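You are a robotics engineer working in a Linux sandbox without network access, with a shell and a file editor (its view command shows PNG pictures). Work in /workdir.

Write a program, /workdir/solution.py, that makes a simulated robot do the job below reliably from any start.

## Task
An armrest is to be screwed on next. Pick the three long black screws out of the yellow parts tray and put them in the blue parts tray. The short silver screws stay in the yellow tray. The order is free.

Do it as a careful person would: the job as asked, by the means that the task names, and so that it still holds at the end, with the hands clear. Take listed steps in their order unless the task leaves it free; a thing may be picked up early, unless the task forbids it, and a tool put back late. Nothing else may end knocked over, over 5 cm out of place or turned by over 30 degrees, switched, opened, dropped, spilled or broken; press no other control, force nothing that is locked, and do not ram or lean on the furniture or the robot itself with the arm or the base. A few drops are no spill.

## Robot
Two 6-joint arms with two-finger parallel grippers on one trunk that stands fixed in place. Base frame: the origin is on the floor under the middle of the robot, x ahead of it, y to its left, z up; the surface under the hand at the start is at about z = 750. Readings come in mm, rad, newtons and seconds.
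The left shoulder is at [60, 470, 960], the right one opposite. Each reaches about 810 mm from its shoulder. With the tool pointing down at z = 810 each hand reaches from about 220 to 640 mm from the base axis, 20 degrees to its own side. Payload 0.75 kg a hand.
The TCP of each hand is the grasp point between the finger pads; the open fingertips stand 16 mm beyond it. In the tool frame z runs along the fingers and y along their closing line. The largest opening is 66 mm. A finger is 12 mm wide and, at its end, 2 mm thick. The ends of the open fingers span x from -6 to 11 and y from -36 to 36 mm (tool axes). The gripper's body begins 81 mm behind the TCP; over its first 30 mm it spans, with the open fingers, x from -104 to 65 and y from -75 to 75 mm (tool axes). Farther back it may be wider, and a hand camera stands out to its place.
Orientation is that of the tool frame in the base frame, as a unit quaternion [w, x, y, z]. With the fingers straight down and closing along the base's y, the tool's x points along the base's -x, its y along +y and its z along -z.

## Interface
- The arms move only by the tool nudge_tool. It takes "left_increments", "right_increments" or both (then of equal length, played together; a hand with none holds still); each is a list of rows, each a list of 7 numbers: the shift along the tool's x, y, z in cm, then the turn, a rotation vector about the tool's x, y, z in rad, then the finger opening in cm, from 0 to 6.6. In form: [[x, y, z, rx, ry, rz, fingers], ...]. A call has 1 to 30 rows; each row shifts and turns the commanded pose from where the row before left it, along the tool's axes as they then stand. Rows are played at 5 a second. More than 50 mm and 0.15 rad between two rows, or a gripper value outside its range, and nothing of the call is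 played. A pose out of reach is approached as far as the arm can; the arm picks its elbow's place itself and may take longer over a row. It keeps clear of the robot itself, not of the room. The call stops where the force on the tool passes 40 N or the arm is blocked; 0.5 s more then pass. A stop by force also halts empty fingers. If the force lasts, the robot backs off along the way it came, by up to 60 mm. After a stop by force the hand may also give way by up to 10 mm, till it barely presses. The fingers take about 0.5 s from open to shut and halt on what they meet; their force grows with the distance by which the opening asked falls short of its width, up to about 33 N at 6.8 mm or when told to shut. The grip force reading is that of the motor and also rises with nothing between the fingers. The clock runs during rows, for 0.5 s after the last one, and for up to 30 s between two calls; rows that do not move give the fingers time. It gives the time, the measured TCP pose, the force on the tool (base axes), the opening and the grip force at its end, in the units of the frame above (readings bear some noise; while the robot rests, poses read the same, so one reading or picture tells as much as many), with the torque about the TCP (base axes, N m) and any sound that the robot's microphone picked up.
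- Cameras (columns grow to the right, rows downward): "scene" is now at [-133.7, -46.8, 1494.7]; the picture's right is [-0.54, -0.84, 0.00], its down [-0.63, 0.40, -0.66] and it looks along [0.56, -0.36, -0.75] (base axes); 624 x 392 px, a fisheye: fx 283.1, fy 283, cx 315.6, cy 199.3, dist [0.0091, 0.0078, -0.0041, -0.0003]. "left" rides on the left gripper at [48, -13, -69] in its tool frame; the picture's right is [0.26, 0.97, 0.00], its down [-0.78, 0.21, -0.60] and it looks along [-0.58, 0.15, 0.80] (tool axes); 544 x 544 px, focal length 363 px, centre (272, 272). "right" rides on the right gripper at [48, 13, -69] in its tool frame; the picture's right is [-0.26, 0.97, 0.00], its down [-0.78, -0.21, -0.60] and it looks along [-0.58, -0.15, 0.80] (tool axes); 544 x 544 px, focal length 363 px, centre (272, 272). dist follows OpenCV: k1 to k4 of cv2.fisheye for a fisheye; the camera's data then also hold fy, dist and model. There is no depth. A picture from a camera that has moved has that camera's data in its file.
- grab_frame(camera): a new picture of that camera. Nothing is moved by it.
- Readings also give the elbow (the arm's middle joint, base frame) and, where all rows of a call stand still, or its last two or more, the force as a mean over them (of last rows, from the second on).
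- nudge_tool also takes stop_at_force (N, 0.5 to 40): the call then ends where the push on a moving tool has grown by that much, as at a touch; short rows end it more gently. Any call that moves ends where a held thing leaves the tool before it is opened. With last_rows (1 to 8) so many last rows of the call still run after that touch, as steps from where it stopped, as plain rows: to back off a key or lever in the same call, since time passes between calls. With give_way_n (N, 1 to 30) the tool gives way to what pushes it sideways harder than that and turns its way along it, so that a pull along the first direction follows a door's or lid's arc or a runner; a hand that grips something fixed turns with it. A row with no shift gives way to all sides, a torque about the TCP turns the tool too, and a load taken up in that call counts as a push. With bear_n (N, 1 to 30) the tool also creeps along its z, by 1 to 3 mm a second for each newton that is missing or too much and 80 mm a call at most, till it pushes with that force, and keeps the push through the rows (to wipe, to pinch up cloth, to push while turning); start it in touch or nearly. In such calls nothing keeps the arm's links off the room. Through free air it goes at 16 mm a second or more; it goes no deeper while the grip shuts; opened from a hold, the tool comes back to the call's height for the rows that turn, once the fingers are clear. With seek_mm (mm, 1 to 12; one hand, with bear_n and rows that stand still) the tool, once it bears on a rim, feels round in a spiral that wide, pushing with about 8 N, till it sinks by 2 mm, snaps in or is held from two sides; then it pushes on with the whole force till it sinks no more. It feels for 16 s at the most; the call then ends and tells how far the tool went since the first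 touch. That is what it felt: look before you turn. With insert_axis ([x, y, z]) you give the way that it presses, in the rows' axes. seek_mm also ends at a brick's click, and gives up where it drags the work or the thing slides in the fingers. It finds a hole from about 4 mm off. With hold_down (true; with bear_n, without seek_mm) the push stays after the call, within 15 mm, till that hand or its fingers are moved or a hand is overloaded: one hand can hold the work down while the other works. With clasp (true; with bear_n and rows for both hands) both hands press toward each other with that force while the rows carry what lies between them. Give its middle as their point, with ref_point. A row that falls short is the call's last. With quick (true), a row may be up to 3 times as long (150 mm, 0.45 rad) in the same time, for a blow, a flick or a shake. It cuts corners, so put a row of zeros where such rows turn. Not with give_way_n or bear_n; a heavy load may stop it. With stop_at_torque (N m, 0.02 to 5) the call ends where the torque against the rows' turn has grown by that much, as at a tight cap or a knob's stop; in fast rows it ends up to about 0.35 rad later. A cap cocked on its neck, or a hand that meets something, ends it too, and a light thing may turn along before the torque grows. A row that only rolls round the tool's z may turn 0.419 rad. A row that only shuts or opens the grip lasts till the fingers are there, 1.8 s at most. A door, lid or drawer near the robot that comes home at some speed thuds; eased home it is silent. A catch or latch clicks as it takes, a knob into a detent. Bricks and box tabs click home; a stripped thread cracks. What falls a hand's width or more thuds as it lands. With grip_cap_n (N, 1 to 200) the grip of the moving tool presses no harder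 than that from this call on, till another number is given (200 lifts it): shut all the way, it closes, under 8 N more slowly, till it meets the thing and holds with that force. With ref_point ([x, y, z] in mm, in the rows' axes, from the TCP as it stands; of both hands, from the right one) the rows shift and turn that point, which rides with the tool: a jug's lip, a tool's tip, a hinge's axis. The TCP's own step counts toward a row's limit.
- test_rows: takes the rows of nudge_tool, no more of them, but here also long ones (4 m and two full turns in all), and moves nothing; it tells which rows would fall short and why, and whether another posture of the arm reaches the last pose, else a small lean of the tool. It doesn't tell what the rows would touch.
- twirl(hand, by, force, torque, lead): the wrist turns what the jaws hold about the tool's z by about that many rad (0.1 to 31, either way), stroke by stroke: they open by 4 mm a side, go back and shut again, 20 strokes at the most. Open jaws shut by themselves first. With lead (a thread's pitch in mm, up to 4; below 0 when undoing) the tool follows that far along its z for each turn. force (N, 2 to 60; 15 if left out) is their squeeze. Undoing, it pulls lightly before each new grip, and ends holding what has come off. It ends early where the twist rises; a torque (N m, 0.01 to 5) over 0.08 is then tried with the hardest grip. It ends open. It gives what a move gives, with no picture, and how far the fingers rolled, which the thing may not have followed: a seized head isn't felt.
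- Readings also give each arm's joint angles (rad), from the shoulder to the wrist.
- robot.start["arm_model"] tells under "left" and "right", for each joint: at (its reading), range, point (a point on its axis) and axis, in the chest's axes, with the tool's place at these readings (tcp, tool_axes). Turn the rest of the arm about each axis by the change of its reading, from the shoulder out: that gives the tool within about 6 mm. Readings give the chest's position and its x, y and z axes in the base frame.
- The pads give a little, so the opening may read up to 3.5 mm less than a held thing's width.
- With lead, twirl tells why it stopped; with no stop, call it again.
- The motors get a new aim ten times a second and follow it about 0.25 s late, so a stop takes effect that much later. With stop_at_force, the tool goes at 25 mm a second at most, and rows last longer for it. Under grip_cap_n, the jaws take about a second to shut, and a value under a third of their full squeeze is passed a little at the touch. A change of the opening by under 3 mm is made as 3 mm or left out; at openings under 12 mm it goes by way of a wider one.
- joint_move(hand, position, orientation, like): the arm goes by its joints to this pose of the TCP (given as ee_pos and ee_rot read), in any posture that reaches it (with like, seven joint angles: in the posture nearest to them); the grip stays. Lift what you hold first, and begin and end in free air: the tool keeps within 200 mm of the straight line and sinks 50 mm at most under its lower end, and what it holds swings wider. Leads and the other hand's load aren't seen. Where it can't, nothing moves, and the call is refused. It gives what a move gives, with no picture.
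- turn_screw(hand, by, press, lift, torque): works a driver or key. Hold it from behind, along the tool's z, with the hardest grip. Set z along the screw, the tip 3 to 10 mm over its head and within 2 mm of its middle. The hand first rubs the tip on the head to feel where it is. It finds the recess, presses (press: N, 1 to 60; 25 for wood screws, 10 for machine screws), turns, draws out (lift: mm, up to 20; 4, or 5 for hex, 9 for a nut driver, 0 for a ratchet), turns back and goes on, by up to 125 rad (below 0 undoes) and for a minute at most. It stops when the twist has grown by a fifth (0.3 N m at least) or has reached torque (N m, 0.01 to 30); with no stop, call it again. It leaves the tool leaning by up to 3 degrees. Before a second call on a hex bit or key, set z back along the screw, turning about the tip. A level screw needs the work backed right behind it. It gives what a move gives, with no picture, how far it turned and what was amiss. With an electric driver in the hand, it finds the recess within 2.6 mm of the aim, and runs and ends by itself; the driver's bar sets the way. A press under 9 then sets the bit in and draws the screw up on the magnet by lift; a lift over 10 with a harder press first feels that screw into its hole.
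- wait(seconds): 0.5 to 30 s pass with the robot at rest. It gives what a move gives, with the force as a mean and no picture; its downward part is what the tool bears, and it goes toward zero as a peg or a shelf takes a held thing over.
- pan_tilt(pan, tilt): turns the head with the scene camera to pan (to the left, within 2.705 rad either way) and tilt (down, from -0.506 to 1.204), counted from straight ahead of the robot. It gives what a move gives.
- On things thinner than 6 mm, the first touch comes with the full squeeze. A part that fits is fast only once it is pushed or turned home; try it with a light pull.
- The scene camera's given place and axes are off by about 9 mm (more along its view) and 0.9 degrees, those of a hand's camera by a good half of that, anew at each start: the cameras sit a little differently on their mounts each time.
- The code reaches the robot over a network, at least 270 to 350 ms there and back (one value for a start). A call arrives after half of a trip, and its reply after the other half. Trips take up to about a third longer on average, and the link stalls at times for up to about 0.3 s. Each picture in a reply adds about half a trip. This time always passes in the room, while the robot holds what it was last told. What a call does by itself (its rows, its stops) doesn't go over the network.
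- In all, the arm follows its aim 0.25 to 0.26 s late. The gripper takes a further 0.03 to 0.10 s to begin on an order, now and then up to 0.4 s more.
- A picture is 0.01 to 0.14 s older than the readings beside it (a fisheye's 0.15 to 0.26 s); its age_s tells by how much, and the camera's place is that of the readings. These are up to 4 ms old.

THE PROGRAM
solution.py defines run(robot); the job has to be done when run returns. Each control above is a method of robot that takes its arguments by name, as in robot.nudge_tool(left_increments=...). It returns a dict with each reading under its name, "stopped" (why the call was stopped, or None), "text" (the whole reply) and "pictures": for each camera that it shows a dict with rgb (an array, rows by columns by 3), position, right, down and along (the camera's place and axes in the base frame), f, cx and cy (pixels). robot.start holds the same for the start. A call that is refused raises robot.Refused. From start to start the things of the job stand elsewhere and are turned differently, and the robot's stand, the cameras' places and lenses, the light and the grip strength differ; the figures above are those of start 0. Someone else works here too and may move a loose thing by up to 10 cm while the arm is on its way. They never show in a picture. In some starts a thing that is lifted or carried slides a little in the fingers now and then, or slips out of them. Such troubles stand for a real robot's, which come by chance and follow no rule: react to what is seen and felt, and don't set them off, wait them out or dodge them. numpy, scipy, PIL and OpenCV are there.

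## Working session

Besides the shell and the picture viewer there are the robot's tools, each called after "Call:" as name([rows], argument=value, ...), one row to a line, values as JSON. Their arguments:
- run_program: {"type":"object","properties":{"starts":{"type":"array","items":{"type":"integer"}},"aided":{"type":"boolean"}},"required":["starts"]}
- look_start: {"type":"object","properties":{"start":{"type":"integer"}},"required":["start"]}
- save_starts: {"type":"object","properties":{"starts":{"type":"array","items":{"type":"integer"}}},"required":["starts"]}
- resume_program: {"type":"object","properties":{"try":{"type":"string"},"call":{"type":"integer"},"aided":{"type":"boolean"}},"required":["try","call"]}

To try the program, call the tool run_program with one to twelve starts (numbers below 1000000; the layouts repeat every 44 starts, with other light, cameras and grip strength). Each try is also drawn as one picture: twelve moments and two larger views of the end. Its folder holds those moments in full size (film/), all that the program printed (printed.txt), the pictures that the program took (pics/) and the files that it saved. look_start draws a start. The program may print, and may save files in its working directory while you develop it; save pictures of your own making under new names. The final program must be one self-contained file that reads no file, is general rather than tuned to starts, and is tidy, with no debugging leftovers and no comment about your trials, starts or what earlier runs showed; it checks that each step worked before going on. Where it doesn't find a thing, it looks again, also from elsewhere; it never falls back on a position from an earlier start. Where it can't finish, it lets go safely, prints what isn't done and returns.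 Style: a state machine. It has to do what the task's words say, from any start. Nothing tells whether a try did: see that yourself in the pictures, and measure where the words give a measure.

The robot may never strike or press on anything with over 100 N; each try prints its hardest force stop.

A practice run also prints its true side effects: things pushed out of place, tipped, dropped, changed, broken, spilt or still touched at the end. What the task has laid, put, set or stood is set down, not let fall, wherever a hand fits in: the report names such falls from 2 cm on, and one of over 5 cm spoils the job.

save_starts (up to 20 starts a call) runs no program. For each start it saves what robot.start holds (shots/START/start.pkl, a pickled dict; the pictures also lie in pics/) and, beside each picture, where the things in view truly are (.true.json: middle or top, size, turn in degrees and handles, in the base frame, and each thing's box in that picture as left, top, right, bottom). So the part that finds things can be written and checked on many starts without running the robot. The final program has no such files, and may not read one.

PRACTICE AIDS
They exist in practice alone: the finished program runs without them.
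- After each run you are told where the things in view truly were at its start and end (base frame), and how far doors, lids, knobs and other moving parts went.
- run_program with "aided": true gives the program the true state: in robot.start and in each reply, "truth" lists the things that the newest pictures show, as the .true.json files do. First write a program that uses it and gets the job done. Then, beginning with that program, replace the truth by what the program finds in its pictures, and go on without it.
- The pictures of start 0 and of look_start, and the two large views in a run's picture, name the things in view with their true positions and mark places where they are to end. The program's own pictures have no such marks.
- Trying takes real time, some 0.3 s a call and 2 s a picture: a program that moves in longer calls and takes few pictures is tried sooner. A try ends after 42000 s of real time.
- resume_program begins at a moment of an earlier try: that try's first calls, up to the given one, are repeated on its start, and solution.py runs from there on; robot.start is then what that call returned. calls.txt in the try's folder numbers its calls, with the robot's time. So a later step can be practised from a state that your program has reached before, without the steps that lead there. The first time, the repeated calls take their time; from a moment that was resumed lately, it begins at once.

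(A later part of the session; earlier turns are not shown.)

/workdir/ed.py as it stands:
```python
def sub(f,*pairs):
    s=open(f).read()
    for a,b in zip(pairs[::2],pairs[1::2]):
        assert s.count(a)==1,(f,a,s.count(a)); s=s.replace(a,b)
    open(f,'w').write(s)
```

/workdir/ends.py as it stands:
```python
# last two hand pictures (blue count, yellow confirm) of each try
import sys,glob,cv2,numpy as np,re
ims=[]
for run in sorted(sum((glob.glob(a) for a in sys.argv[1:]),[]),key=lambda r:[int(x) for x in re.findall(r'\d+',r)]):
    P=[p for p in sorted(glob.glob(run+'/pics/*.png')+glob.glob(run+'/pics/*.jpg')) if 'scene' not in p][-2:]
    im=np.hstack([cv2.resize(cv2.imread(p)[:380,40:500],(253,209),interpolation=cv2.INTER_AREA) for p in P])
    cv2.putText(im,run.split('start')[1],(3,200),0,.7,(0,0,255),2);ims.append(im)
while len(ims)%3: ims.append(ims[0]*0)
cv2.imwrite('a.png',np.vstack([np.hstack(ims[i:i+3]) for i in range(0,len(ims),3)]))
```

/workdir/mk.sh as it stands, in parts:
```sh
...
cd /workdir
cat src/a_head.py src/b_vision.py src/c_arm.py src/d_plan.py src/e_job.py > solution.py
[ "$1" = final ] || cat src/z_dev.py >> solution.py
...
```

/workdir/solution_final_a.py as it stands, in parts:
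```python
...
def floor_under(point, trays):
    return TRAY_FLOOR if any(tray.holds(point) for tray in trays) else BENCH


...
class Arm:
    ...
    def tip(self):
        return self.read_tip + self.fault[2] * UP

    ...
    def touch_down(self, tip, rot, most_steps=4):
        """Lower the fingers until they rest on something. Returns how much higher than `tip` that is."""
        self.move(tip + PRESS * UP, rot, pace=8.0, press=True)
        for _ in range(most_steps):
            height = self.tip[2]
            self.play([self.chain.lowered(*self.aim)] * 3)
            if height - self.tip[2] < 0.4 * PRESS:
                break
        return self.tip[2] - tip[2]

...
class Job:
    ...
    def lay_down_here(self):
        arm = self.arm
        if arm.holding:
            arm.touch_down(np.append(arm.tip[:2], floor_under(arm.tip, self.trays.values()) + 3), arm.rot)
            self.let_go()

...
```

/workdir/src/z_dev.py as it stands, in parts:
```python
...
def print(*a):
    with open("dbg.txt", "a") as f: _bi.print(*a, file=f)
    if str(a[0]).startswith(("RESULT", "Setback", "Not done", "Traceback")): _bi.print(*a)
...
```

View /workdir/runs/026_start1002/film.png

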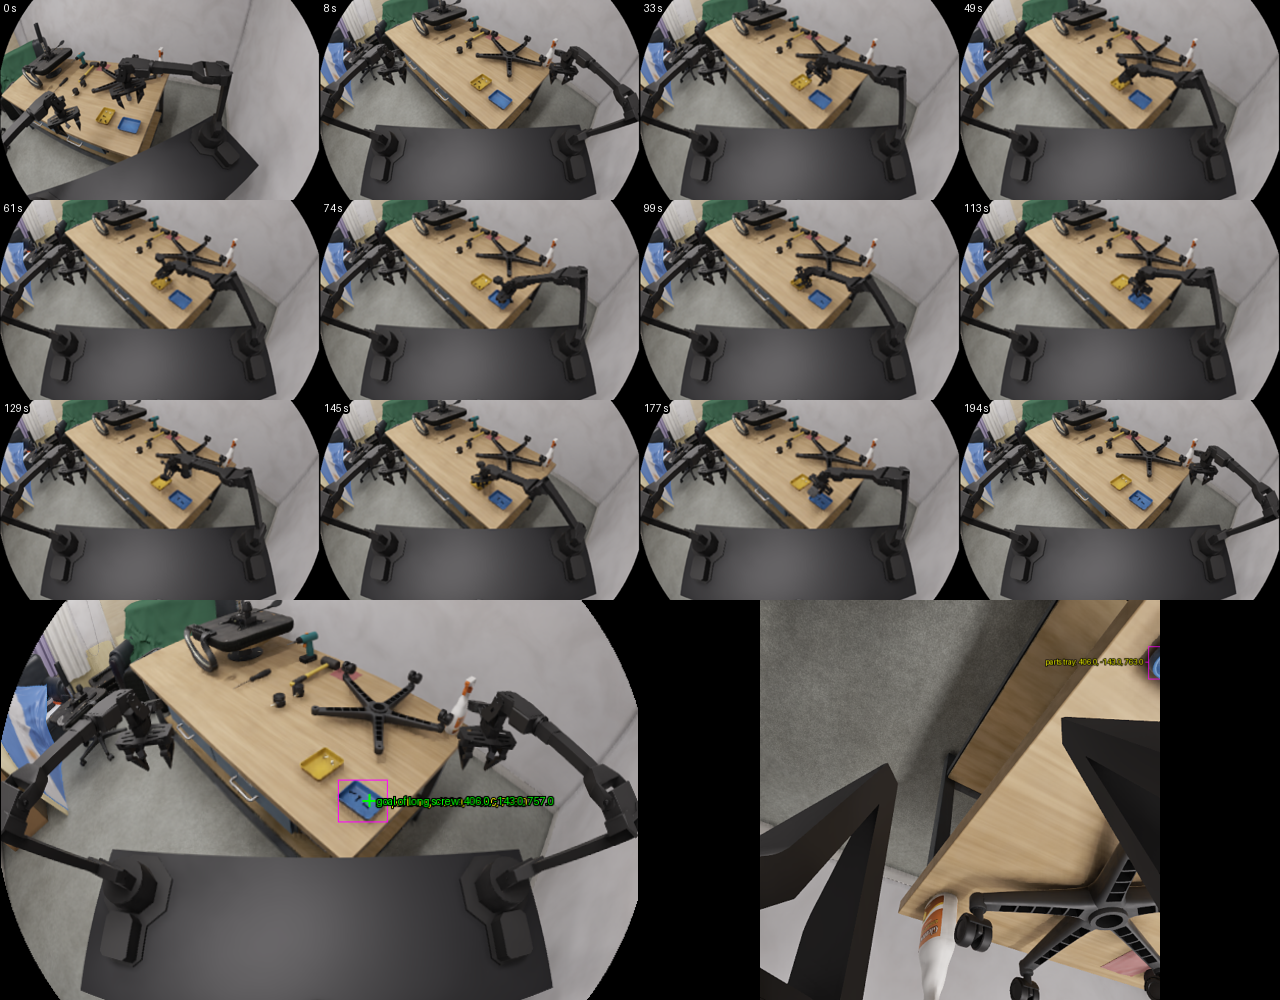

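View /workdir/runs/026_start1004/film.png

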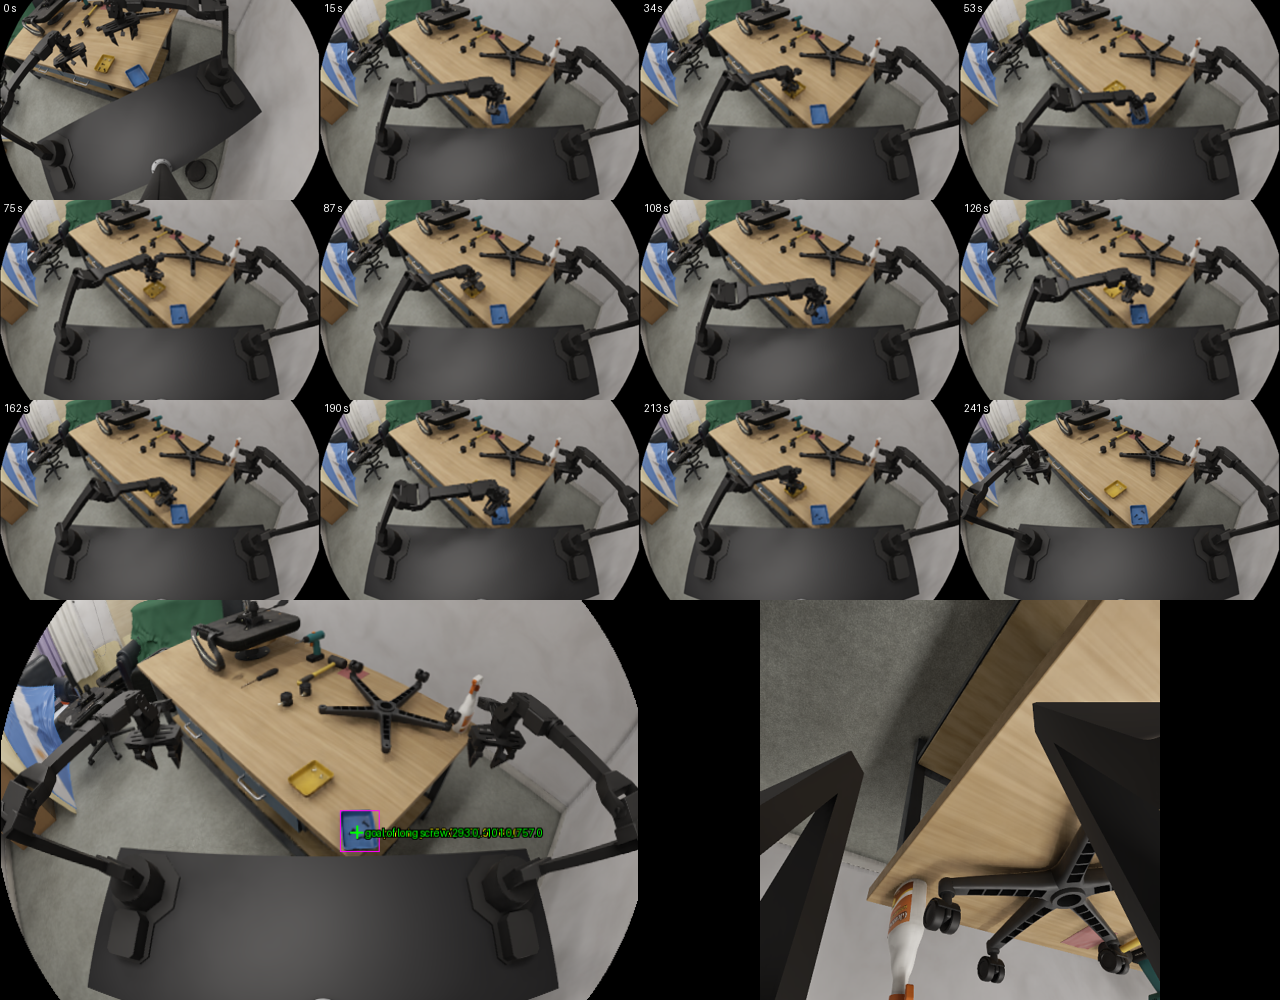

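```bash
cd /workdir && cat > solution.py <<'E'
def run(robot):
    s = robot.start
    print(s["stopped"])
    for k in ("right_ee_pos", "right_ft_force", "right_grip_width"):
        print(k, s[k])
    print(s["text"][:500])
E
```

```text
(no output)
```

Call:
resume_program(try="026_start1002", call=70)

```text
start 1002: the program ran to its end; ended at 152 s after 0 calls; force stops 1, the hardest at 40 N; side effects: spare screw is still touched; picture: runs/027_start1002/film.png
truly, at the start (base frame, mm): parts tray middle [410.0, -140.0, 763.0], turned -133.0 degrees; parts tray middle [559.0, -22.0, 763.0], turned -45.0 degrees; short screw middle [576.0, -58.0, 759.0], turned -138.0 degrees; short screw middle [602.0, -36.0, 759.0], turned 175.0 degrees
truly, at the end (base frame, mm): parts tray middle [408.0, -141.0, 763.0], turned -133.0 degrees; long screw middle [519.0, -7.0, 810.0], turned -57.0 degrees; parts tray middle [561.0, -21.0, 763.0], turned -46.0 degrees; short screw middle [577.0, -57.0, 759.0], turned -139.0 degrees; spares drawer middle [689.0, 145.0, 625.0], slid to 0.0 (shut 0.0, open 360.0); five-star base middle [870.0, -276.0, 789.0], turned -45.0 degrees; castor middle [907.0, 184.0, 776.0], turned 35.0 degrees; third swivel hood of the base middle [930.0, 171.0, 776.0], turned to -0.0 degrees (shut 0.0, open 360.0)
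truly, parts that move: spares drawer slides from 0 (shut) to 360 (open) mm: 0 at the start, 0 to 0 on the way, 0 at the end; third swivel hood of the base turns from 0 (shut) to 360 (open) degrees: -0 at the start, -0 to -0 on the way, -0 at the end; third twin wheel of the base turns from 0 (shut) to 360 (open) degrees: 0 at the start, 0 to 0 on the way, 0 at the end
stopped in row 2 (right hand): the force on the tool passed its limit at 40 N (the readings are from after the stop); the commanded pose is now the measured one
right_ee_pos [531.9, -18.1, 822.9]
right_ft_force [-18.4, -17.4, 1.1]
right_grip_width 10.6
time_s: 152.1
left_ee_pos: [331.5, 400.4, 1020.9]
left_ee_rot: [0.006, 0.002, 1.0, 0.006]
left_ft_force: [3.2, 0.7, 2.5]
left_ft_torque: [0.02, 0.3, -0.03]
left_grip_width: 66.0
left_gripper_force: 0.0
left_joint angles: [0.262, -0.253, 0.0, 1.974, -0.014, 1.415, 0.257]
left_elbow: [43.1, 473.9, 1265.0]
right_ee_pos: [531.9, -18.1, 822.9]
right_ee_rot: [0.123, -0.137, 0.977, 0.103]
right_ft_force: [-18.4, -17.4, 1.1]
right_ft_torque: [0.06, -0.16, 0.04]
right_grip_width: 10.6
right_gripper_force
```

Call:
resume_program(try="026_start1002", call=72)

```text
start 1002: the program ran to its end; ended at 156 s after 0 calls; force stops 2, the hardest at 40 N; side effects: spare screw is still touched; picture: runs/028_start1002/film.png
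truly, at the start (base frame, mm): parts tray middle [410.0, -140.0, 763.0], turned -133.0 degrees; parts tray middle [559.0, -22.0, 763.0], turned -45.0 degrees; short screw middle [576.0, -58.0, 759.0], turned -138.0 degrees; short screw middle [602.0, -36.0, 759.0], turned 175.0 degrees
truly, at the end (base frame, mm): parts tray middle [408.0, -141.0, 763.0], turned -133.0 degrees; long screw middle [517.0, -7.0, 815.0], turned -52.0 degrees; parts tray middle [561.0, -21.0, 763.0], turned -46.0 degrees; short screw middle [577.0, -57.0, 759.0], turned -139.0 degrees; short screw middle [603.0, -35.0, 759.0], turned 175.0 degrees; spares drawer middle [689.0, 145.0, 625.0], slid to 0.0 (shut 0.0, open 360.0); five-star base middle [870.0, -276.0, 789.0], turned -45.0 degrees; castor middle [907.0, 184.0, 776.0], turned 35.0 degrees; third swivel hood of the base middle [930.0, 171.0, 776.0], turned to -0.0 degrees (shut 0.0, open 360.0)
truly, parts that move: spares drawer slides from 0 (shut) to 360 (open) mm: 0 at the start, 0 to 0 on the way, 0 at the end; third swivel hood of the base turns from 0 (shut) to 360 (open) degrees: -0 at the start, -0 to -0 on the way, -0 at the end
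stopped in row 3 (right hand): the force on the tool passed its limit at 40 N (the readings are from after the stop); the commanded pose is now the measured one
right_ee_pos [530.2, -17.6, 828.1]
right_ft_force [-26.2, -24.1, 1.3]
right_grip_width 10.6
time_s: 156.1
left_ee_pos: [331.5, 400.4, 1020.9]
left_ee_rot: [0.006, 0.002, 1.0, 0.006]
left_ft_force: [3.0, 0.8, 2.5]
left_ft_torque: [0.02, 0.31, -0.03]
left_grip_width: 66.0
left_gripper_force: 0.0
left_joint angles: [0.262, -0.253, 0.0, 1.974, -0.016, 1.415, 0.258]
left_elbow: [43.1, 473.9, 1265.0]
right_ee_pos: [530.2, -17.6, 828.1]
right_ee_rot: [0.131, -0.147, 0.975, 0.107]
right_ft_force: [-26.2, -24.1, 1.3]
right_ft_torque: [0.18, -0.32, 0.03]
right_grip_width: 10.6
right_gripper_forc
```

```bash
cd /workdir && python - <<'E'
from ed import sub
sub('src/c_arm.py','''        """Lower the fingers until they rest on something. Returns how much higher than `tip` that is."""''','''        """Lower the fingers until they rest on something. Returns how far over `tip` that is."""''')
sub('src/e_job.py','''            arm.touch_down(np.append(arm.tip[:2], floor_under(arm.tip, self.trays.values()) + 3), arm.rot)
''','''            floor = floor_under(arm.tip, self.trays.values())
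            arm.touch_down(np.append(arm.tip[:2], floor + 3), arm.rot)
''')
E
./mk.sh final; diff solution.py solution_final_a.py; awk '{ if (length($0) > 105) print FNR": "length($0) }' solution.py; python -c "import solution; print('imports')"; cp solution.py solution_final_b.py
```

```text
1445 solution.py
715c715
<         """Lower the fingers until they rest on something. Returns how far over `tip` that is."""
---
>         """Lower the fingers until they rest on something. Returns how much higher than `tip` that is."""
1429,1430c1429
<             floor = floor_under(arm.tip, self.trays.values())
<             arm.touch_down(np.append(arm.tip[:2], floor + 3), arm.rot)
---
>             arm.touch_down(np.append(arm.tip[:2], floor_under(arm.tip, self.trays.values()) + 3), arm.rot)
735: 106
imports
```

Call:
run_program(starts=[1012,1013,1014,1015,1016,1017,1018,1019,1020,1021,1022,1023])

```text
start 1012: the program ran to its end; ended at 184 s after 81 calls; force stops 0; side effects: none; picture: runs/029_start1012/film.png
truly, at the start (base frame, mm): parts tray middle [291.0, -167.0, 763.0], turned -149.0 degrees; long screw middle [475.0, -60.0, 759.0], turned -61.0 degrees; long screw middle [526.0, -65.0, 759.0], turned -14.0 degrees; parts tray middle [520.0, -74.0, 763.0], turned -45.0 degrees; short screw middle [536.0, -111.0, 759.0], turned -138.0 degrees
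truly, at the end (base frame, mm): long screw middle [310.0, -148.0, 759.0], turned -118.0 degrees; parts tray middle [292.0, -165.0, 763.0], turned -149.0 degrees; long screw middle [307.0, -183.0, 759.0], turned 176.0 degrees; long screw middle [275.0, -179.0, 759.0], turned -27.0 degrees; short screw middle [539.0, -111.0, 759.0], turned -138.0 degrees
truly, parts that move: spares drawer slides from 0 (shut) to 360 (open) mm: 0 at the start, 0 to 0 on the way, 0 at the end; third swivel hood of the base turns from 0 (shut) to 360 (open) degrees: -0 at the start, -0 to -0 on the way, -0 at the end; third twin wheel of the base turns from 0 (shut) to 360 (open) degrees: 0 at the start, 0 to 0 on the way, 0 at the end; fourth swivel hood of the base turns from 0 (shut) to 360 (open) degrees: -0 at the start, -0 to -0 on the way, -0 at the end; fourth twin wheel of the base turns from 0 (shut) to 360 (open) degrees: 0 at the start, 0 to 0 on the way, 0 at the end

start 1013: the program ran to its end; ended at 188 s after 80 calls; force stops 0; side effects: none; picture: runs/029_start1013/film.png
truly, at the start (base frame, mm): long screw middle [511.0, 47.0, 759.0], turned -108.0 degrees; parts tray middle [392.0, -81.0, 763.0], turned -157.0 degrees; short screw middle [542.0, -34.0, 759.0], turned -138.0 degrees; parts tray middle [525.0, 2.0, 763.0], turned -45.0 degrees; short screw middle [568.0, -12.0, 759.0], turned 175.0 degrees
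truly, at the end (base frame, mm): long screw middle [425.0, -77.0, 759.0], turned 39.0 degrees; parts tray middle [391.0, -81.0, 763.0], turned -157.0 degrees; long screw middle [403.0, -79.0, 759.0], turned -101.0 degrees
truly, parts that move: spares drawer slides from 0 (shut) to 360 (open) mm: 0 at the start, 0 to 0 on the way, 0 at the end

start 1014: the program ran to its end; ended at 187 s after 82 calls; force stops 0; side effects: none; picture: runs/029_start1014/film.png
truly, at the start (base frame, mm): long screw middle [558.0, 10.0, 759.0], turned -108.0 degrees; parts tray middle [460.0, -132.0, 763.0], turned -153.0 degrees; long screw middle [528.0, -21.0, 759.0], turned -61.0 degrees; parts tray middle [573.0, -35.0, 763.0], turned -45.0 degrees
truly, at the end (base frame, mm): long screw middle [449.0, -141.0, 759.0], turned -97.0 degrees; parts tray middle [464.0, -127.0, 763.0], turned -153.0 degrees; long screw middle [457.0, -106.0, 759.0], turned -154.0 degrees; long screw middle [480.0, -118.0, 759.0], turned -19.0 degrees
truly, parts that move: spares drawer slides from 0 (shut) to 360 (open) mm: 0 at the start, 0 to 0 on the way, 0 at the end; third swivel hood of the base turns from 0 (shut) to 360 (open) degrees: -0 at the start, -0 to -0 on the way, -0 at the end; third twin wheel of the base turns from 0 (shut) to 360 (open) degrees: 0 at the start, 0 to 0 on the way, 0 at the end

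start 1015: the program ran to its end; ended at 348 s after 145 calls; force stops 0; side effects: none; picture: runs/029_start1015/film.png
truly, at the start (base frame, mm): long screw middle [593.0, 130.0, 759.0], turned -108.0 degrees; parts tray middle [426.0, -180.0, 763.0], turned -119.0 degrees; long screw middle [563.0, 99.0, 759.0], turned -61.0 degrees; long screw middle [615.0, 94.0, 759.0], turned -14.0 degrees; parts tray middle [608.0, 85.0, 763.0], turned -45.0 degrees; short screw middle [650.0, 71.0, 759.0], turned 175.0 degrees
truly, at the end (base frame, mm): long screw middle [412.0, -201.0, 759.0], turned 134.0 degrees; parts tray middle [425.0, -178.0, 763.0], turned -119.0 degrees; long screw middle [450.0, -173.0, 759.0], turned 73.0 degrees
truly, parts that move: spares drawer slides from 0 (shut) to 360 (open) mm: 0 at the start, 0 to 0 on the way, 0 at the end; third swivel hood of the base turns from 0 (shut) to 360 (open) degrees: -0 at the start, -0 to -0 on the way, -0 at the end; third twin wheel of the base turns from 0 (shut) to 360 (open) degrees: 0 at the start, 0 to 0 on the way, 0 at the end; fourth swivel hood of the base turns from 0 (shut) to 360 (open) degrees: -0 at the start, -0 to -0 on the way, -0 at the end; fourth twin wheel of the base turns from 0 (shut) to 360 (open) degrees: 0 at the start, 0 to 0 on the way, 0 at the end; fifth swivel hood of the base turns from 0 (shut) to 360 (open) degrees: -0 at the start, -0 to -0 on the way, -0 at the end; fifth twin wheel of the base turns from 0 (shut) to 360 (open) degrees: -0 at the start, -0 to -0 on the way, -0 at the end

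start 1016: the program ran to its end; ended at 178 s after 78 calls; force stops 0; side effects: none; picture: runs/029_start1016/film.png
truly, at the start (base frame, mm): long screw middle [493.0, 30.0, 759.0], turned -108.0 degrees; parts tray middle [409.0, -103.0, 763.0], turned -25.0 degrees; long screw middle [514.0, -6.0, 759.0], turned -14.0 degrees; parts tray middle [508.0, -15.0, 763.0], turned -45.0 degrees; short screw middle [524.0, -52.0, 759.0], turned -138.0 degrees; short screw middle [550.0, -29.0, 759.0], turned 175.0 degrees
truly, at the end (base frame, mm): long screw middle [388.0, -103.0, 759.0], turned -105.0 degrees; parts tray middle [408.0, -101.0, 763.0], turned -26.0 degrees; long screw middle [406.0, -74.0, 759.0], turned -156.0 degrees; long screw middle [423.0, -112.0, 759.0], turned -19.0 degrees
truly, parts that move: spares drawer slides from 0 (shut) to 360 (open) mm: 0 at the start, 0 to 0 on the way, 0 at the end

start 1017: the program ran to its end; ended at 176 s after 79 calls; force stops 0; side effects: none; picture: runs/029_start1017/film.png
truly, at the start (base frame, mm): long screw middle [574.0, -6.0, 759.0], turned -108.0 degrees; parts tray middle [409.0, -92.0, 763.0], turned -66.0 degrees; long screw middle [543.0, -37.0, 759.0], turned -61.0 degrees; long screw middle [595.0, -41.0, 759.0], turned -14.0 degrees; short screw middle [605.0, -87.0, 759.0], turned -138.0 degrees; parts tray middle [588.0, -51.0, 763.0], turned -45.0 degrees; short screw middle [631.0, -65.0, 759.0], turned 175.0 degrees
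truly, at the end (base frame, mm): long screw middle [403.0, -74.0, 759.0], turned 24.0 degrees; parts tray middle [409.0, -91.0, 763.0], turned -66.0 degrees; long screw middle [385.0, -100.0, 759.0], turned -29.0 degrees; long screw middle [418.0, -115.0, 759.0], turned 54.0 degrees
truly, parts that move: spares drawer slides from 0 (shut) to 360 (open) mm: 0 at the start, 0 to 0 on the way, 0 at the end; third swivel hood of the base turns from 0 (shut) to 360 (open) degrees: -0 at the start, -0 to -0 on the way, -0 at the end; third twin wheel of the base turns from 0 (shut) to 360 (open) degrees: 0 at the start, 0 to 0 on the way, 0 at the end; fourth swivel hood of the base turns from 0 (shut) to 360 (open) degrees: -0 at the start, -0 to -0 on the way, -0 at the end

start 1018: the program ran to its end; ended at 180 s after 78 calls; force stops 0; side effects: none; picture: runs/029_start1018/film.png
truly, at the start (base frame, mm): long screw middle [492.0, 76.0, 759.0], turned -108.0 degrees; parts tray middle [406.0, -57.0, 763.0], turned 138.0 degrees; long screw middle [462.0, 45.0, 759.0], turned -61.0 degrees; long screw middle [514.0, 40.0, 759.0], turned -14.0 degrees; parts tray middle [507.0, 30.0, 763.0], turned -45.0 degrees; short screw middle [549.0, 16.0, 759.0], turned 175.0 degrees
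truly, at the end (base frame, mm): long screw middle [382.0, -37.0, 759.0], turned 2.0 degrees; parts tray middle [407.0, -47.0, 763.0], turned 139.0 degrees; long screw middle [415.0, -34.0, 759.0], turned -137.0 degrees; long screw middle [422.0, -65.0, 759.0], turned -74.0 degrees
truly, parts that move: spares drawer slides from 0 (shut) to 360 (open) mm: 0 at the start, 0 to 0 on the way, 0 at the end; third swivel hood of the base turns from 0 (shut) to 360 (open) degrees: -0 at the start, -0 to -0 on the way, -0 at the end; third twin wheel of the base turns from 0 (shut) to 360 (open) degrees: 0 at the start, 0 to 0 on the way, 0 at the end

start 1019: the program ran to its end; ended at 190 s after 81 calls; force stops 0; side effects: none; picture: runs/029_start1019/film.png
truly, at the start (base frame, mm): long screw middle [456.0, -7.0, 759.0], turned -108.0 degrees; parts tray middle [298.0, -87.0, 763.0], turned 116.0 degrees; long screw middle [478.0, -43.0, 759.0], turned -14.0 degrees; parts tray middle [471.0, -52.0, 763.0], turned -45.0 degrees; short screw middle [513.0, -66.0, 759.0], turned 175.0 degrees; short screw middle [488.0, -89.0, 759.0], turned -138.0 degrees
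truly, at the end (base frame, mm): long screw middle [270.0, -84.0, 759.0], turned 101.0 degrees; parts tray middle [295.0, -90.0, 763.0], turned 116.0 degrees; long screw middle [303.0, -68.0, 759.0], turned 64.0 degrees; long screw middle [296.0, -92.0, 759.0], turned 131.0 degrees; short screw middle [484.0, -81.0, 759.0], turned -116.0 degrees
truly, parts that move: spares drawer slides from 0 (shut) to 360 (open) mm: 0 at the start, 0 to 0 on the way, 0 at the end; fifth swivel hood of the base turns from 0 (shut) to 360 (open) degrees: -0 at the start, -0 to -0 on the way, -0 at the end; fifth twin wheel of the base turns from 0 (shut) to 360 (open) degrees: -0 at the start, -0 to -0 on the way, -0 at the end

start 1020: the program ran to its end; ended at 417 s after 176 calls; force stops 0; side effects: none; picture: runs/029_start1020/film.png
truly, at the start (base frame, mm): long screw middle [542.0, 96.0, 759.0], turned -108.0 degrees; parts tray middle [479.0, -167.0, 763.0], turned -1.0 degrees; long screw middle [512.0, 65.0, 759.0], turned -61.0 degrees; long screw middle [564.0, 60.0, 759.0], turned -14.0 degrees; short screw middle [574.0, 15.0, 759.0], turned -138.0 degrees; parts tray middle [557.0, 51.0, 763.0], turned -45.0 degrees; short screw middle [599.0, 37.0, 759.0], turned 175.0 degrees
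truly, at the end (base frame, mm): parts tray middle [480.0, -171.0, 763.0], turned -1.0 degrees; long screw middle [458.0, -150.0, 759.0], turned -83.0 degrees
truly, parts that move: spares drawer slides from 0 (shut) to 360 (open) mm: 0 at the start, 0 to 0 on the way, 0 at the end; fifth swivel hood of the base turns from 0 (shut) to 360 (open) degrees: -0 at the start, -0 to -0 on the way, -0 at the end; fifth twin wheel of the base turns from 0 (shut) to 360 (open) degrees: -0 at the start, -0 to -0 on the way, -0 at the end

start 1021: the program ran to its end; ended at 407 s after 176 calls; force stops 0; side effects: none; picture: runs/029_start1021/film.png
truly, at the start (base frame, mm): long screw middle [428.0, 168.0, 759.0], turned -63.0 degrees; parts tray middle [526.0, -143.0, 763.0], turned -77.0 degrees; long screw middle [428.0, 124.0, 759.0], turned -16.0 degrees; long screw middle [468.0, 157.0, 759.0], turned 31.0 degrees; short screw middle [510.0, 166.0, 759.0], turned -140.0 degrees; parts tray middle [470.0, 146.0, 763.0], turned 0.0 degrees; short screw middle [507.0, 132.0, 759.0], turned -93.0 degrees; castor middle [611.0, 472.0, 776.0], turned 80.0 degrees; third swivel hood of the base middle [637.0, 478.0, 776.0], turned to -0.0 degrees (shut 0.0, open 360.0); third twin wheel of the base middle [656.0, 482.0, 776.0], turned to 0.0 degrees (shut 0.0, open 360.0); spares drawer middle [485.0, 290.0, 625.0], slid to 0.0 (shut 0.0, open 360.0); castor middle [731.0, 458.0, 776.0], turned 100.0 degrees; fourth swivel hood of the base middle [753.0, 474.0, 776.0], turned to -0.0 degrees (shut 0.0, open 360.0); fourth twin wheel of the base middle [770.0, 484.0, 776.0], turned to 0.0 degrees (shut 0.0, open 360.0)
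truly, at the end (base frame, mm): parts tray middle [529.0, -153.0, 763.0], turned -75.0 degrees; long screw middle [525.0, -152.0, 759.0], turned -54.0 degrees; parts tray middle [465.0, 154.0, 763.0], turned 0.0 degrees; short screw middle [507.0, 171.0, 759.0], turned -139.0 degrees; third swivel hood of the base middle [637.0, 478.0, 776.0], turned to -0.0 degrees (shut 0.0, open 360.0); third twin wheel of the base middle [656.0, 482.0, 776.0], turned to 0.0 degrees (shut 0.0, open 360.0); spares drawer middle [485.0, 290.0, 625.0], slid to 0.0 (shut 0.0, open 360.0)
truly, parts that move: third swivel hood of the base turns from 0 (shut) to 360 (open) degrees: -0 at the start, -0 to -0 on the way, -0 at the end; third twin wheel of the base turns from 0 (shut) to 360 (open) degrees: 0 at the start, 0 to 0 on the way, 0 at the end; spares drawer slides from 0 (shut) to 360 (open) mm: 0 at the start, 0 to 0 on the way, 0 at the end; fourth swivel hood of the base turns from 0 (shut) to 360 (open) degrees: -0 at the start, -0 to -0 on the way, -0 at the end; fourth twin wheel of the base turns from 0 (shut) to 360 (open) degrees: 0 at the start, 0 to 0 on the way, 0 at the end; fifth swivel hood of the base turns from 0 (shut) to 360 (open) degrees: -0 at the start, -0 to -0 on the way, -0 at the end

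start 1022: the program ran to its end; ended at 178 s after 75 calls; force stops 0; side effects: none; picture: runs/029_start1022/film.png
truly, at the start (base frame, mm): long screw middle [670.0, 206.0, 759.0], turned -108.0 degrees; parts tray middle [474.0, -14.0, 763.0], turned -110.0 degrees; long screw middle [640.0, 176.0, 759.0], turned -61.0 degrees; long screw middle [691.0, 171.0, 759.0], turned -14.0 degrees; parts tray middle [684.0, 161.0, 763.0], turned -45.0 degrees; short screw middle [701.0, 125.0, 759.0], turned -138.0 degrees; short screw middle [727.0, 147.0, 759.0], turned 175.0 degrees
truly, at the end (base frame, mm): parts tray middle [473.0, -15.0, 763.0], turned -111.0 degrees
truly, parts that move: spares drawer slides from 0 (shut) to 360 (open) mm: 0 at the start, 0 to 0 on the way, 0 at the end; third swivel hood of the base turns from 0 (shut) to 360 (open) degrees: -0 at the start, -0 to -0 on the way, -0 at the end; third twin wheel of the base turns from 0 (shut) to 360 (open) degrees: 0 at the start, 0 to 0 on the way, 0 at the end; fourth swivel hood of the base turns from 0 (shut) to 360 (open) degrees: -0 at the start, -0 to -0 on the way, -0 at the end; fourth twin wheel of the base turns from 0 (shut) to 360 (open) degrees: 0 at the start, 0 to 0 on the way, 0 at the end

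start 1023: the program ran to its end; ended at 172 s after 80 calls; force stops 0; side effects: none; picture: runs/029_start1023/film.png
truly, at the start (base frame, mm): long screw middle [456.0, -7.0, 759.0], turned -108.0 degrees; parts tray middle [361.0, -137.0, 763.0], turned 51.0 degrees; long screw middle [426.0, -38.0, 759.0], turned -61.0 degrees; long screw middle [478.0, -43.0, 759.0], turned -14.0 degrees; parts tray middle [471.0, -52.0, 763.0], turned -45.0 degrees
truly, at the end (base frame, mm): long screw middle [374.0, -146.0, 759.0], turned -34.0 degrees; parts tray middle [363.0, -133.0, 763.0], turned 51.0 degrees; long screw middle [347.0, -152.0, 759.0], turned 37.0 degrees; long screw middle [370.0, -123.0, 759.0], turned 126.0 degrees; short screw middle [485.0, -85.0, 759.0], turned -136.0 degrees
truly, parts that move: spares drawer slides from 0 (shut) to 360 (open) mm: 0 at the start, 0 to 0 on the way, 0 at the end
```

```bash
cd /workdir && python ends.py 'runs/029_*'; for d in runs/029_*; do echo $d $(cat $d/printed.txt); done; sed -n 735p solution.py
```

```text
runs/029_start1012
runs/029_start1013
runs/029_start1014
runs/029_start1015
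runs/029_start1016
runs/029_start1017
runs/029_start1018
runs/029_start1019
runs/029_start1020
runs/029_start1021
runs/029_start1022
runs/029_start1023
            shifts = np.sign(sway) * np.minimum(np.abs(self.opening - np.array(steps)) / 2 + 1, abs(sway))
```

View /workdir/a.png

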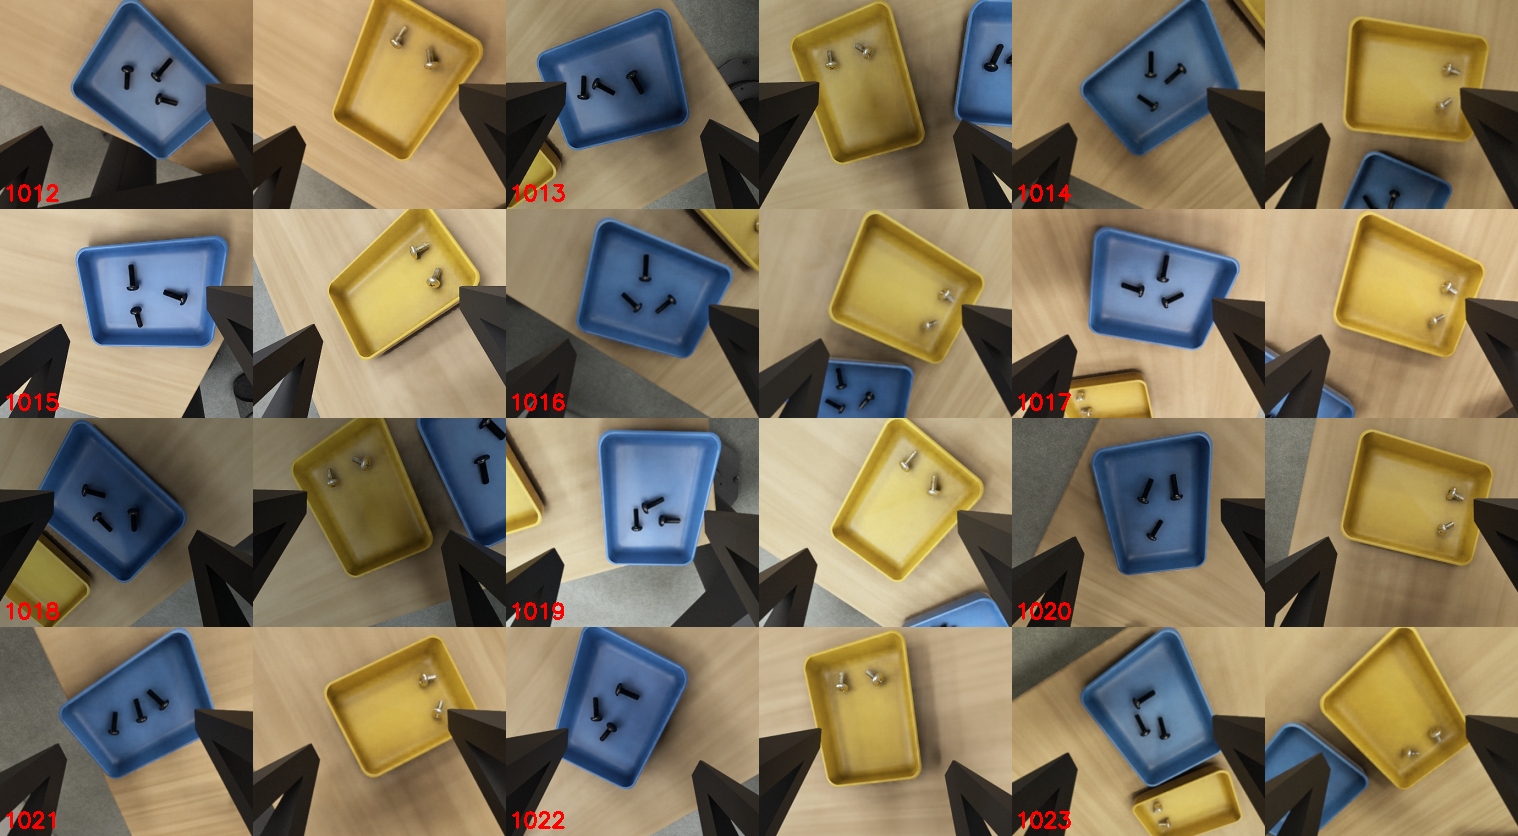

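Call:
run_program(starts=[1024,1025,1026,1027,1028,1029,1030,1031,1032,1033])

```text
start 1024: the program ran to its end; ended at 184 s after 77 calls; force stops 0; side effects: none; picture: runs/030_start1024/film.png
truly, at the start (base frame, mm): long screw middle [586.0, 123.0, 759.0], turned -108.0 degrees; parts tray middle [474.0, -113.0, 763.0], turned -96.0 degrees; long screw middle [556.0, 92.0, 759.0], turned -61.0 degrees; long screw middle [608.0, 88.0, 759.0], turned -14.0 degrees; parts tray middle [601.0, 78.0, 763.0], turned -45.0 degrees; short screw middle [618.0, 42.0, 759.0], turned -138.0 degrees; short screw middle [643.0, 64.0, 759.0], turned 175.0 degrees
truly, at the end (base frame, mm): parts tray middle [474.0, -112.0, 763.0], turned -96.0 degrees
truly, parts that move: spares drawer slides from 0 (shut) to 360 (open) mm: 0 at the start, 0 to 0 on the way, 0 at the end; third swivel hood of the base turns from 0 (shut) to 360 (open) degrees: -0 at the start, -0 to -0 on the way, -0 at the end; third twin wheel of the base turns from 0 (shut) to 360 (open) degrees: 0 at the start, 0 to 0 on the way, 0 at the end; fourth swivel hood of the base turns from 0 (shut) to 360 (open) degrees: -0 at the start, -0 to -0 on the way, -0 at the end

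start 1025: the program ran to its end; ended at 176 s after 78 calls; force stops 0; side effects: none; picture: runs/030_start1025/film.png
truly, at the start (base frame, mm): long screw middle [474.0, 94.0, 759.0], turned -108.0 degrees; parts tray middle [431.0, -90.0, 763.0], turned -144.0 degrees; long screw middle [444.0, 63.0, 759.0], turned -61.0 degrees; parts tray middle [489.0, 49.0, 763.0], turned -45.0 degrees
truly, at the end (base frame, mm): parts tray middle [431.0, -91.0, 763.0], turned -144.0 degrees
truly, parts that move: spares drawer slides from 0 (shut) to 360 (open) mm: 0 at the start, 0 to 0 on the way, 0 at the end

start 1026: the program ran to its end; ended at 358 s after 152 calls; force stops 0; side effects: none; picture: runs/030_start1026/film.png
truly, at the start (base frame, mm): long screw middle [572.0, 109.0, 759.0], turned -108.0 degrees; parts tray middle [400.0, -184.0, 763.0], turned -111.0 degrees; long screw middle [594.0, 73.0, 759.0], turned -14.0 degrees; parts tray middle [587.0, 64.0, 763.0], turned -45.0 degrees
truly, at the end (base frame, mm): long screw middle [394.0, -198.0, 759.0], turned -67.0 degrees; parts tray middle [398.0, -184.0, 763.0], turned -111.0 degrees
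truly, parts that move: spares drawer slides from 0 (shut) to 360 (open) mm: 0 at the start, 0 to 0 on the way, 0 at the end; third swivel hood of the base turns from 0 (shut) to 360 (open) degrees: -0 at the start, -0 to -0 on the way, -0 at the end; third twin wheel of the base turns from 0 (shut) to 360 (open) degrees: 0 at the start, 0 to 0 on the way, 0 at the end; fourth swivel hood of the base turns from 0 (shut) to 360 (open) degrees: -0 at the start, -0 to -0 on the way, -0 at the end; fourth twin wheel of the base turns from 0 (shut) to 360 (open) degrees: 0 at the start, 0 to 0 on the way, 0 at the end

start 1027: the program ran to its end; ended at 173 s after 78 calls; force stops 0; side effects: none; picture: runs/030_start1027/film.png
truly, at the start (base frame, mm): long screw middle [567.0, 1.0, 759.0], turned -108.0 degrees; parts tray middle [411.0, -107.0, 763.0], turned 16.0 degrees; long screw middle [537.0, -30.0, 759.0], turned -61.0 degrees; long screw middle [589.0, -35.0, 759.0], turned -14.0 degrees; parts tray middle [582.0, -45.0, 763.0], turned -45.0 degrees; short screw middle [599.0, -81.0, 759.0], turned -138.0 degrees; short screw middle [624.0, -58.0, 759.0], turned 175.0 degrees
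truly, at the end (base frame, mm): long screw middle [396.0, -114.0, 759.0], turned 22.0 degrees; parts tray middle [412.0, -106.0, 763.0], turned 16.0 degrees; long screw middle [407.0, -81.0, 759.0], turned -22.0 degrees; long screw middle [432.0, -107.0, 759.0], turned 42.0 degrees
truly, parts that move: spares drawer slides from 0 (shut) to 360 (open) mm: 0 at the start, 0 to 0 on the way, 0 at the end; third swivel hood of the base turns from 0 (shut) to 360 (open) degrees: -0 at the start, -0 to -0 on the way, -0 at the end; third twin wheel of the base turns from 0 (shut) to 360 (open) degrees: 0 at the start, 0 to 0 on the way, 0 at the end; fourth swivel hood of the base turns from 0 (shut) to 360 (open) degrees: -0 at the start, -0 to -0 on the way, -0 at the end

start 1028: the program ran to its end; ended at 183 s after 80 calls; force stops 0; side effects: none; picture: runs/030_start1028/film.png
truly, at the start (base frame, mm): parts tray middle [286.0, -88.0, 763.0], turned 177.0 degrees; long screw middle [430.0, -34.0, 759.0], turned -61.0 degrees; parts tray middle [475.0, -48.0, 763.0], turned -45.0 degrees; short screw middle [517.0, -62.0, 759.0], turned 175.0 degrees; short screw middle [492.0, -84.0, 759.0], turned -138.0 degrees
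truly, at the end (base frame, mm): long screw middle [264.0, -98.0, 759.0], turned 35.0 degrees; parts tray middle [285.0, -89.0, 763.0], turned 178.0 degrees; long screw middle [293.0, -68.0, 759.0], turned 0.0 degrees; long screw middle [302.0, -96.0, 759.0], turned -6.0 degrees; short screw middle [487.0, -79.0, 759.0], turned -138.0 degrees
truly, parts that move: spares drawer slides from 0 (shut) to 360 (open) mm: 0 at the start, 0 to 0 on the way, 0 at the end

start 1029: the program ran to its end; ended at 221 s after 92 calls; force stops 0; side effects: none; picture: runs/030_start1029/film.png
truly, at the start (base frame, mm): parts tray middle [418.0, -155.0, 763.0], turned -158.0 degrees; long screw middle [517.0, 53.0, 759.0], turned -61.0 degrees; parts tray middle [562.0, 39.0, 763.0], turned -45.0 degrees
truly, at the end (base frame, mm): parts tray middle [422.0, -155.0, 763.0], turned -158.0 degrees; fifth twin wheel of the base middle [744.0, -507.0, 863.0], turned to -0.0 degrees (shut 0.0, open 360.0); fifth swivel hood of the base middle [740.0, -502.0, 845.0], turned to -0.0 degrees (shut 0.0, open 360.0)
truly, parts that move: spares drawer slides from 0 (shut) to 360 (open) mm: 0 at the start, 0 to 0 on the way, 0 at the end; third swivel hood of the base turns from 0 (shut) to 360 (open) degrees: -0 at the start, -0 to -0 on the way, -0 at the end; third twin wheel of the base turns from 0 (shut) to 360 (open) degrees: 0 at the start, 0 to 0 on the way, 0 at the end; fifth swivel hood of the base turns from 0 (shut) to 360 (open) degrees: -0 at the start, -0 to -0 on the way, -0 at the end; fifth twin wheel of the base turns from 0 (shut) to 360 (open) degrees: -0 at the start, -0 to -0 on the way, -0 at the end

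start 1030: the program ran to its end; ended at 184 s after 78 calls; force stops 0; side effects: none; picture: runs/030_start1030/film.png
truly, at the start (base frame, mm): long screw middle [443.0, 124.0, 759.0], turned -108.0 degrees; parts tray middle [344.0, -103.0, 763.0], turned -158.0 degrees; long screw middle [413.0, 94.0, 759.0], turned -61.0 degrees; long screw middle [465.0, 89.0, 759.0], turned -14.0 degrees; parts tray middle [458.0, 79.0, 763.0], turned -45.0 degrees; short screw middle [475.0, 43.0, 759.0], turned -138.0 degrees
truly, at the end (base frame, mm): parts tray middle [345.0, -101.0, 763.0], turned -158.0 degrees; parts tray middle [466.0, 82.0, 763.0], turned -45.0 degrees
truly, parts that move: spares drawer slides from 0 (shut) to 360 (open) mm: 0 at the start, 0 to 0 on the way, 0 at the end

start 1031: the program ran to its end; ended at 180 s after 84 calls; force stops 0; side effects: none; picture: runs/030_start1031/film.png
truly, at the start (base frame, mm): long screw middle [546.0, 22.0, 759.0], turned -108.0 degrees; parts tray middle [407.0, -97.0, 763.0], turned 76.0 degrees; parts tray middle [561.0, -23.0, 763.0], turned -45.0 degrees; short screw middle [577.0, -59.0, 759.0], turned -138.0 degrees; short screw middle [603.0, -37.0, 759.0], turned 175.0 degrees
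truly, at the end (base frame, mm): long screw middle [416.0, -92.0, 759.0], turned -113.0 degrees; parts tray middle [405.0, -101.0, 763.0], turned 76.0 degrees; long screw middle [385.0, -96.0, 759.0], turned -124.0 degrees; long screw middle [400.0, -123.0, 759.0], turned 103.0 degrees
truly, parts that move: spares drawer slides from 0 (shut) to 360 (open) mm: 0 at the start, 0 to 0 on the way, 0 at the end; third swivel hood of the base turns from 0 (shut) to 360 (open) degrees: -0 at the start, -0 to -0 on the way, -0 at the end; third twin wheel of the base turns from 0 (shut) to 360 (open) degrees: 0 at the start, 0 to 0 on the way, 0 at the end

start 1032: the program ran to its end; ended at 178 s after 74 calls; force stops 0; side effects: none; picture: runs/030_start1032/film.png
truly, at the start (base frame, mm): parts tray middle [416.0, -31.0, 763.0], turned -92.0 degrees; parts tray middle [534.0, 74.0, 763.0], turned -45.0 degrees; short screw middle [551.0, 38.0, 759.0], turned -138.0 degrees
truly, at the end (base frame, mm): parts tray middle [414.0, -23.0, 763.0], turned -92.0 degrees; long screw middle [420.0, -4.0, 759.0], turned -157.0 degrees
truly, parts that move: spares drawer slides from 0 (shut) to 360 (open) mm: 0 at the start, 0 to 0 on the way, 0 at the end; third swivel hood of the base turns from 0 (shut) to 360 (open) degrees: -0 at the start, -0 to -0 on the way, -0 at the end

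start 1033: the program ran to its end; ended at 424 s after 178 calls; force stops 0; side effects: none; picture: runs/030_start1033/film.png
truly, at the start (base frame, mm): parts tray middle [486.0, -134.0, 763.0], turned -151.0 degrees; parts tray middle [573.0, 35.0, 763.0], turned -45.0 degrees
truly, at the end (base frame, mm): parts tray middle [483.0, -135.0, 763.0], turned -151.0 degrees; long screw middle [520.0, -117.0, 759.0], turned -136.0 degrees
truly, parts that move: spares drawer slides from 0 (shut) to 360 (open) mm: 0 at the start, 0 to 0 on the way, 0 at the end; third swivel hood of the base turns from 0 (shut) to 360 (open) degrees: -0 at the start, -0 to -0 on the way, -0 at the end
```

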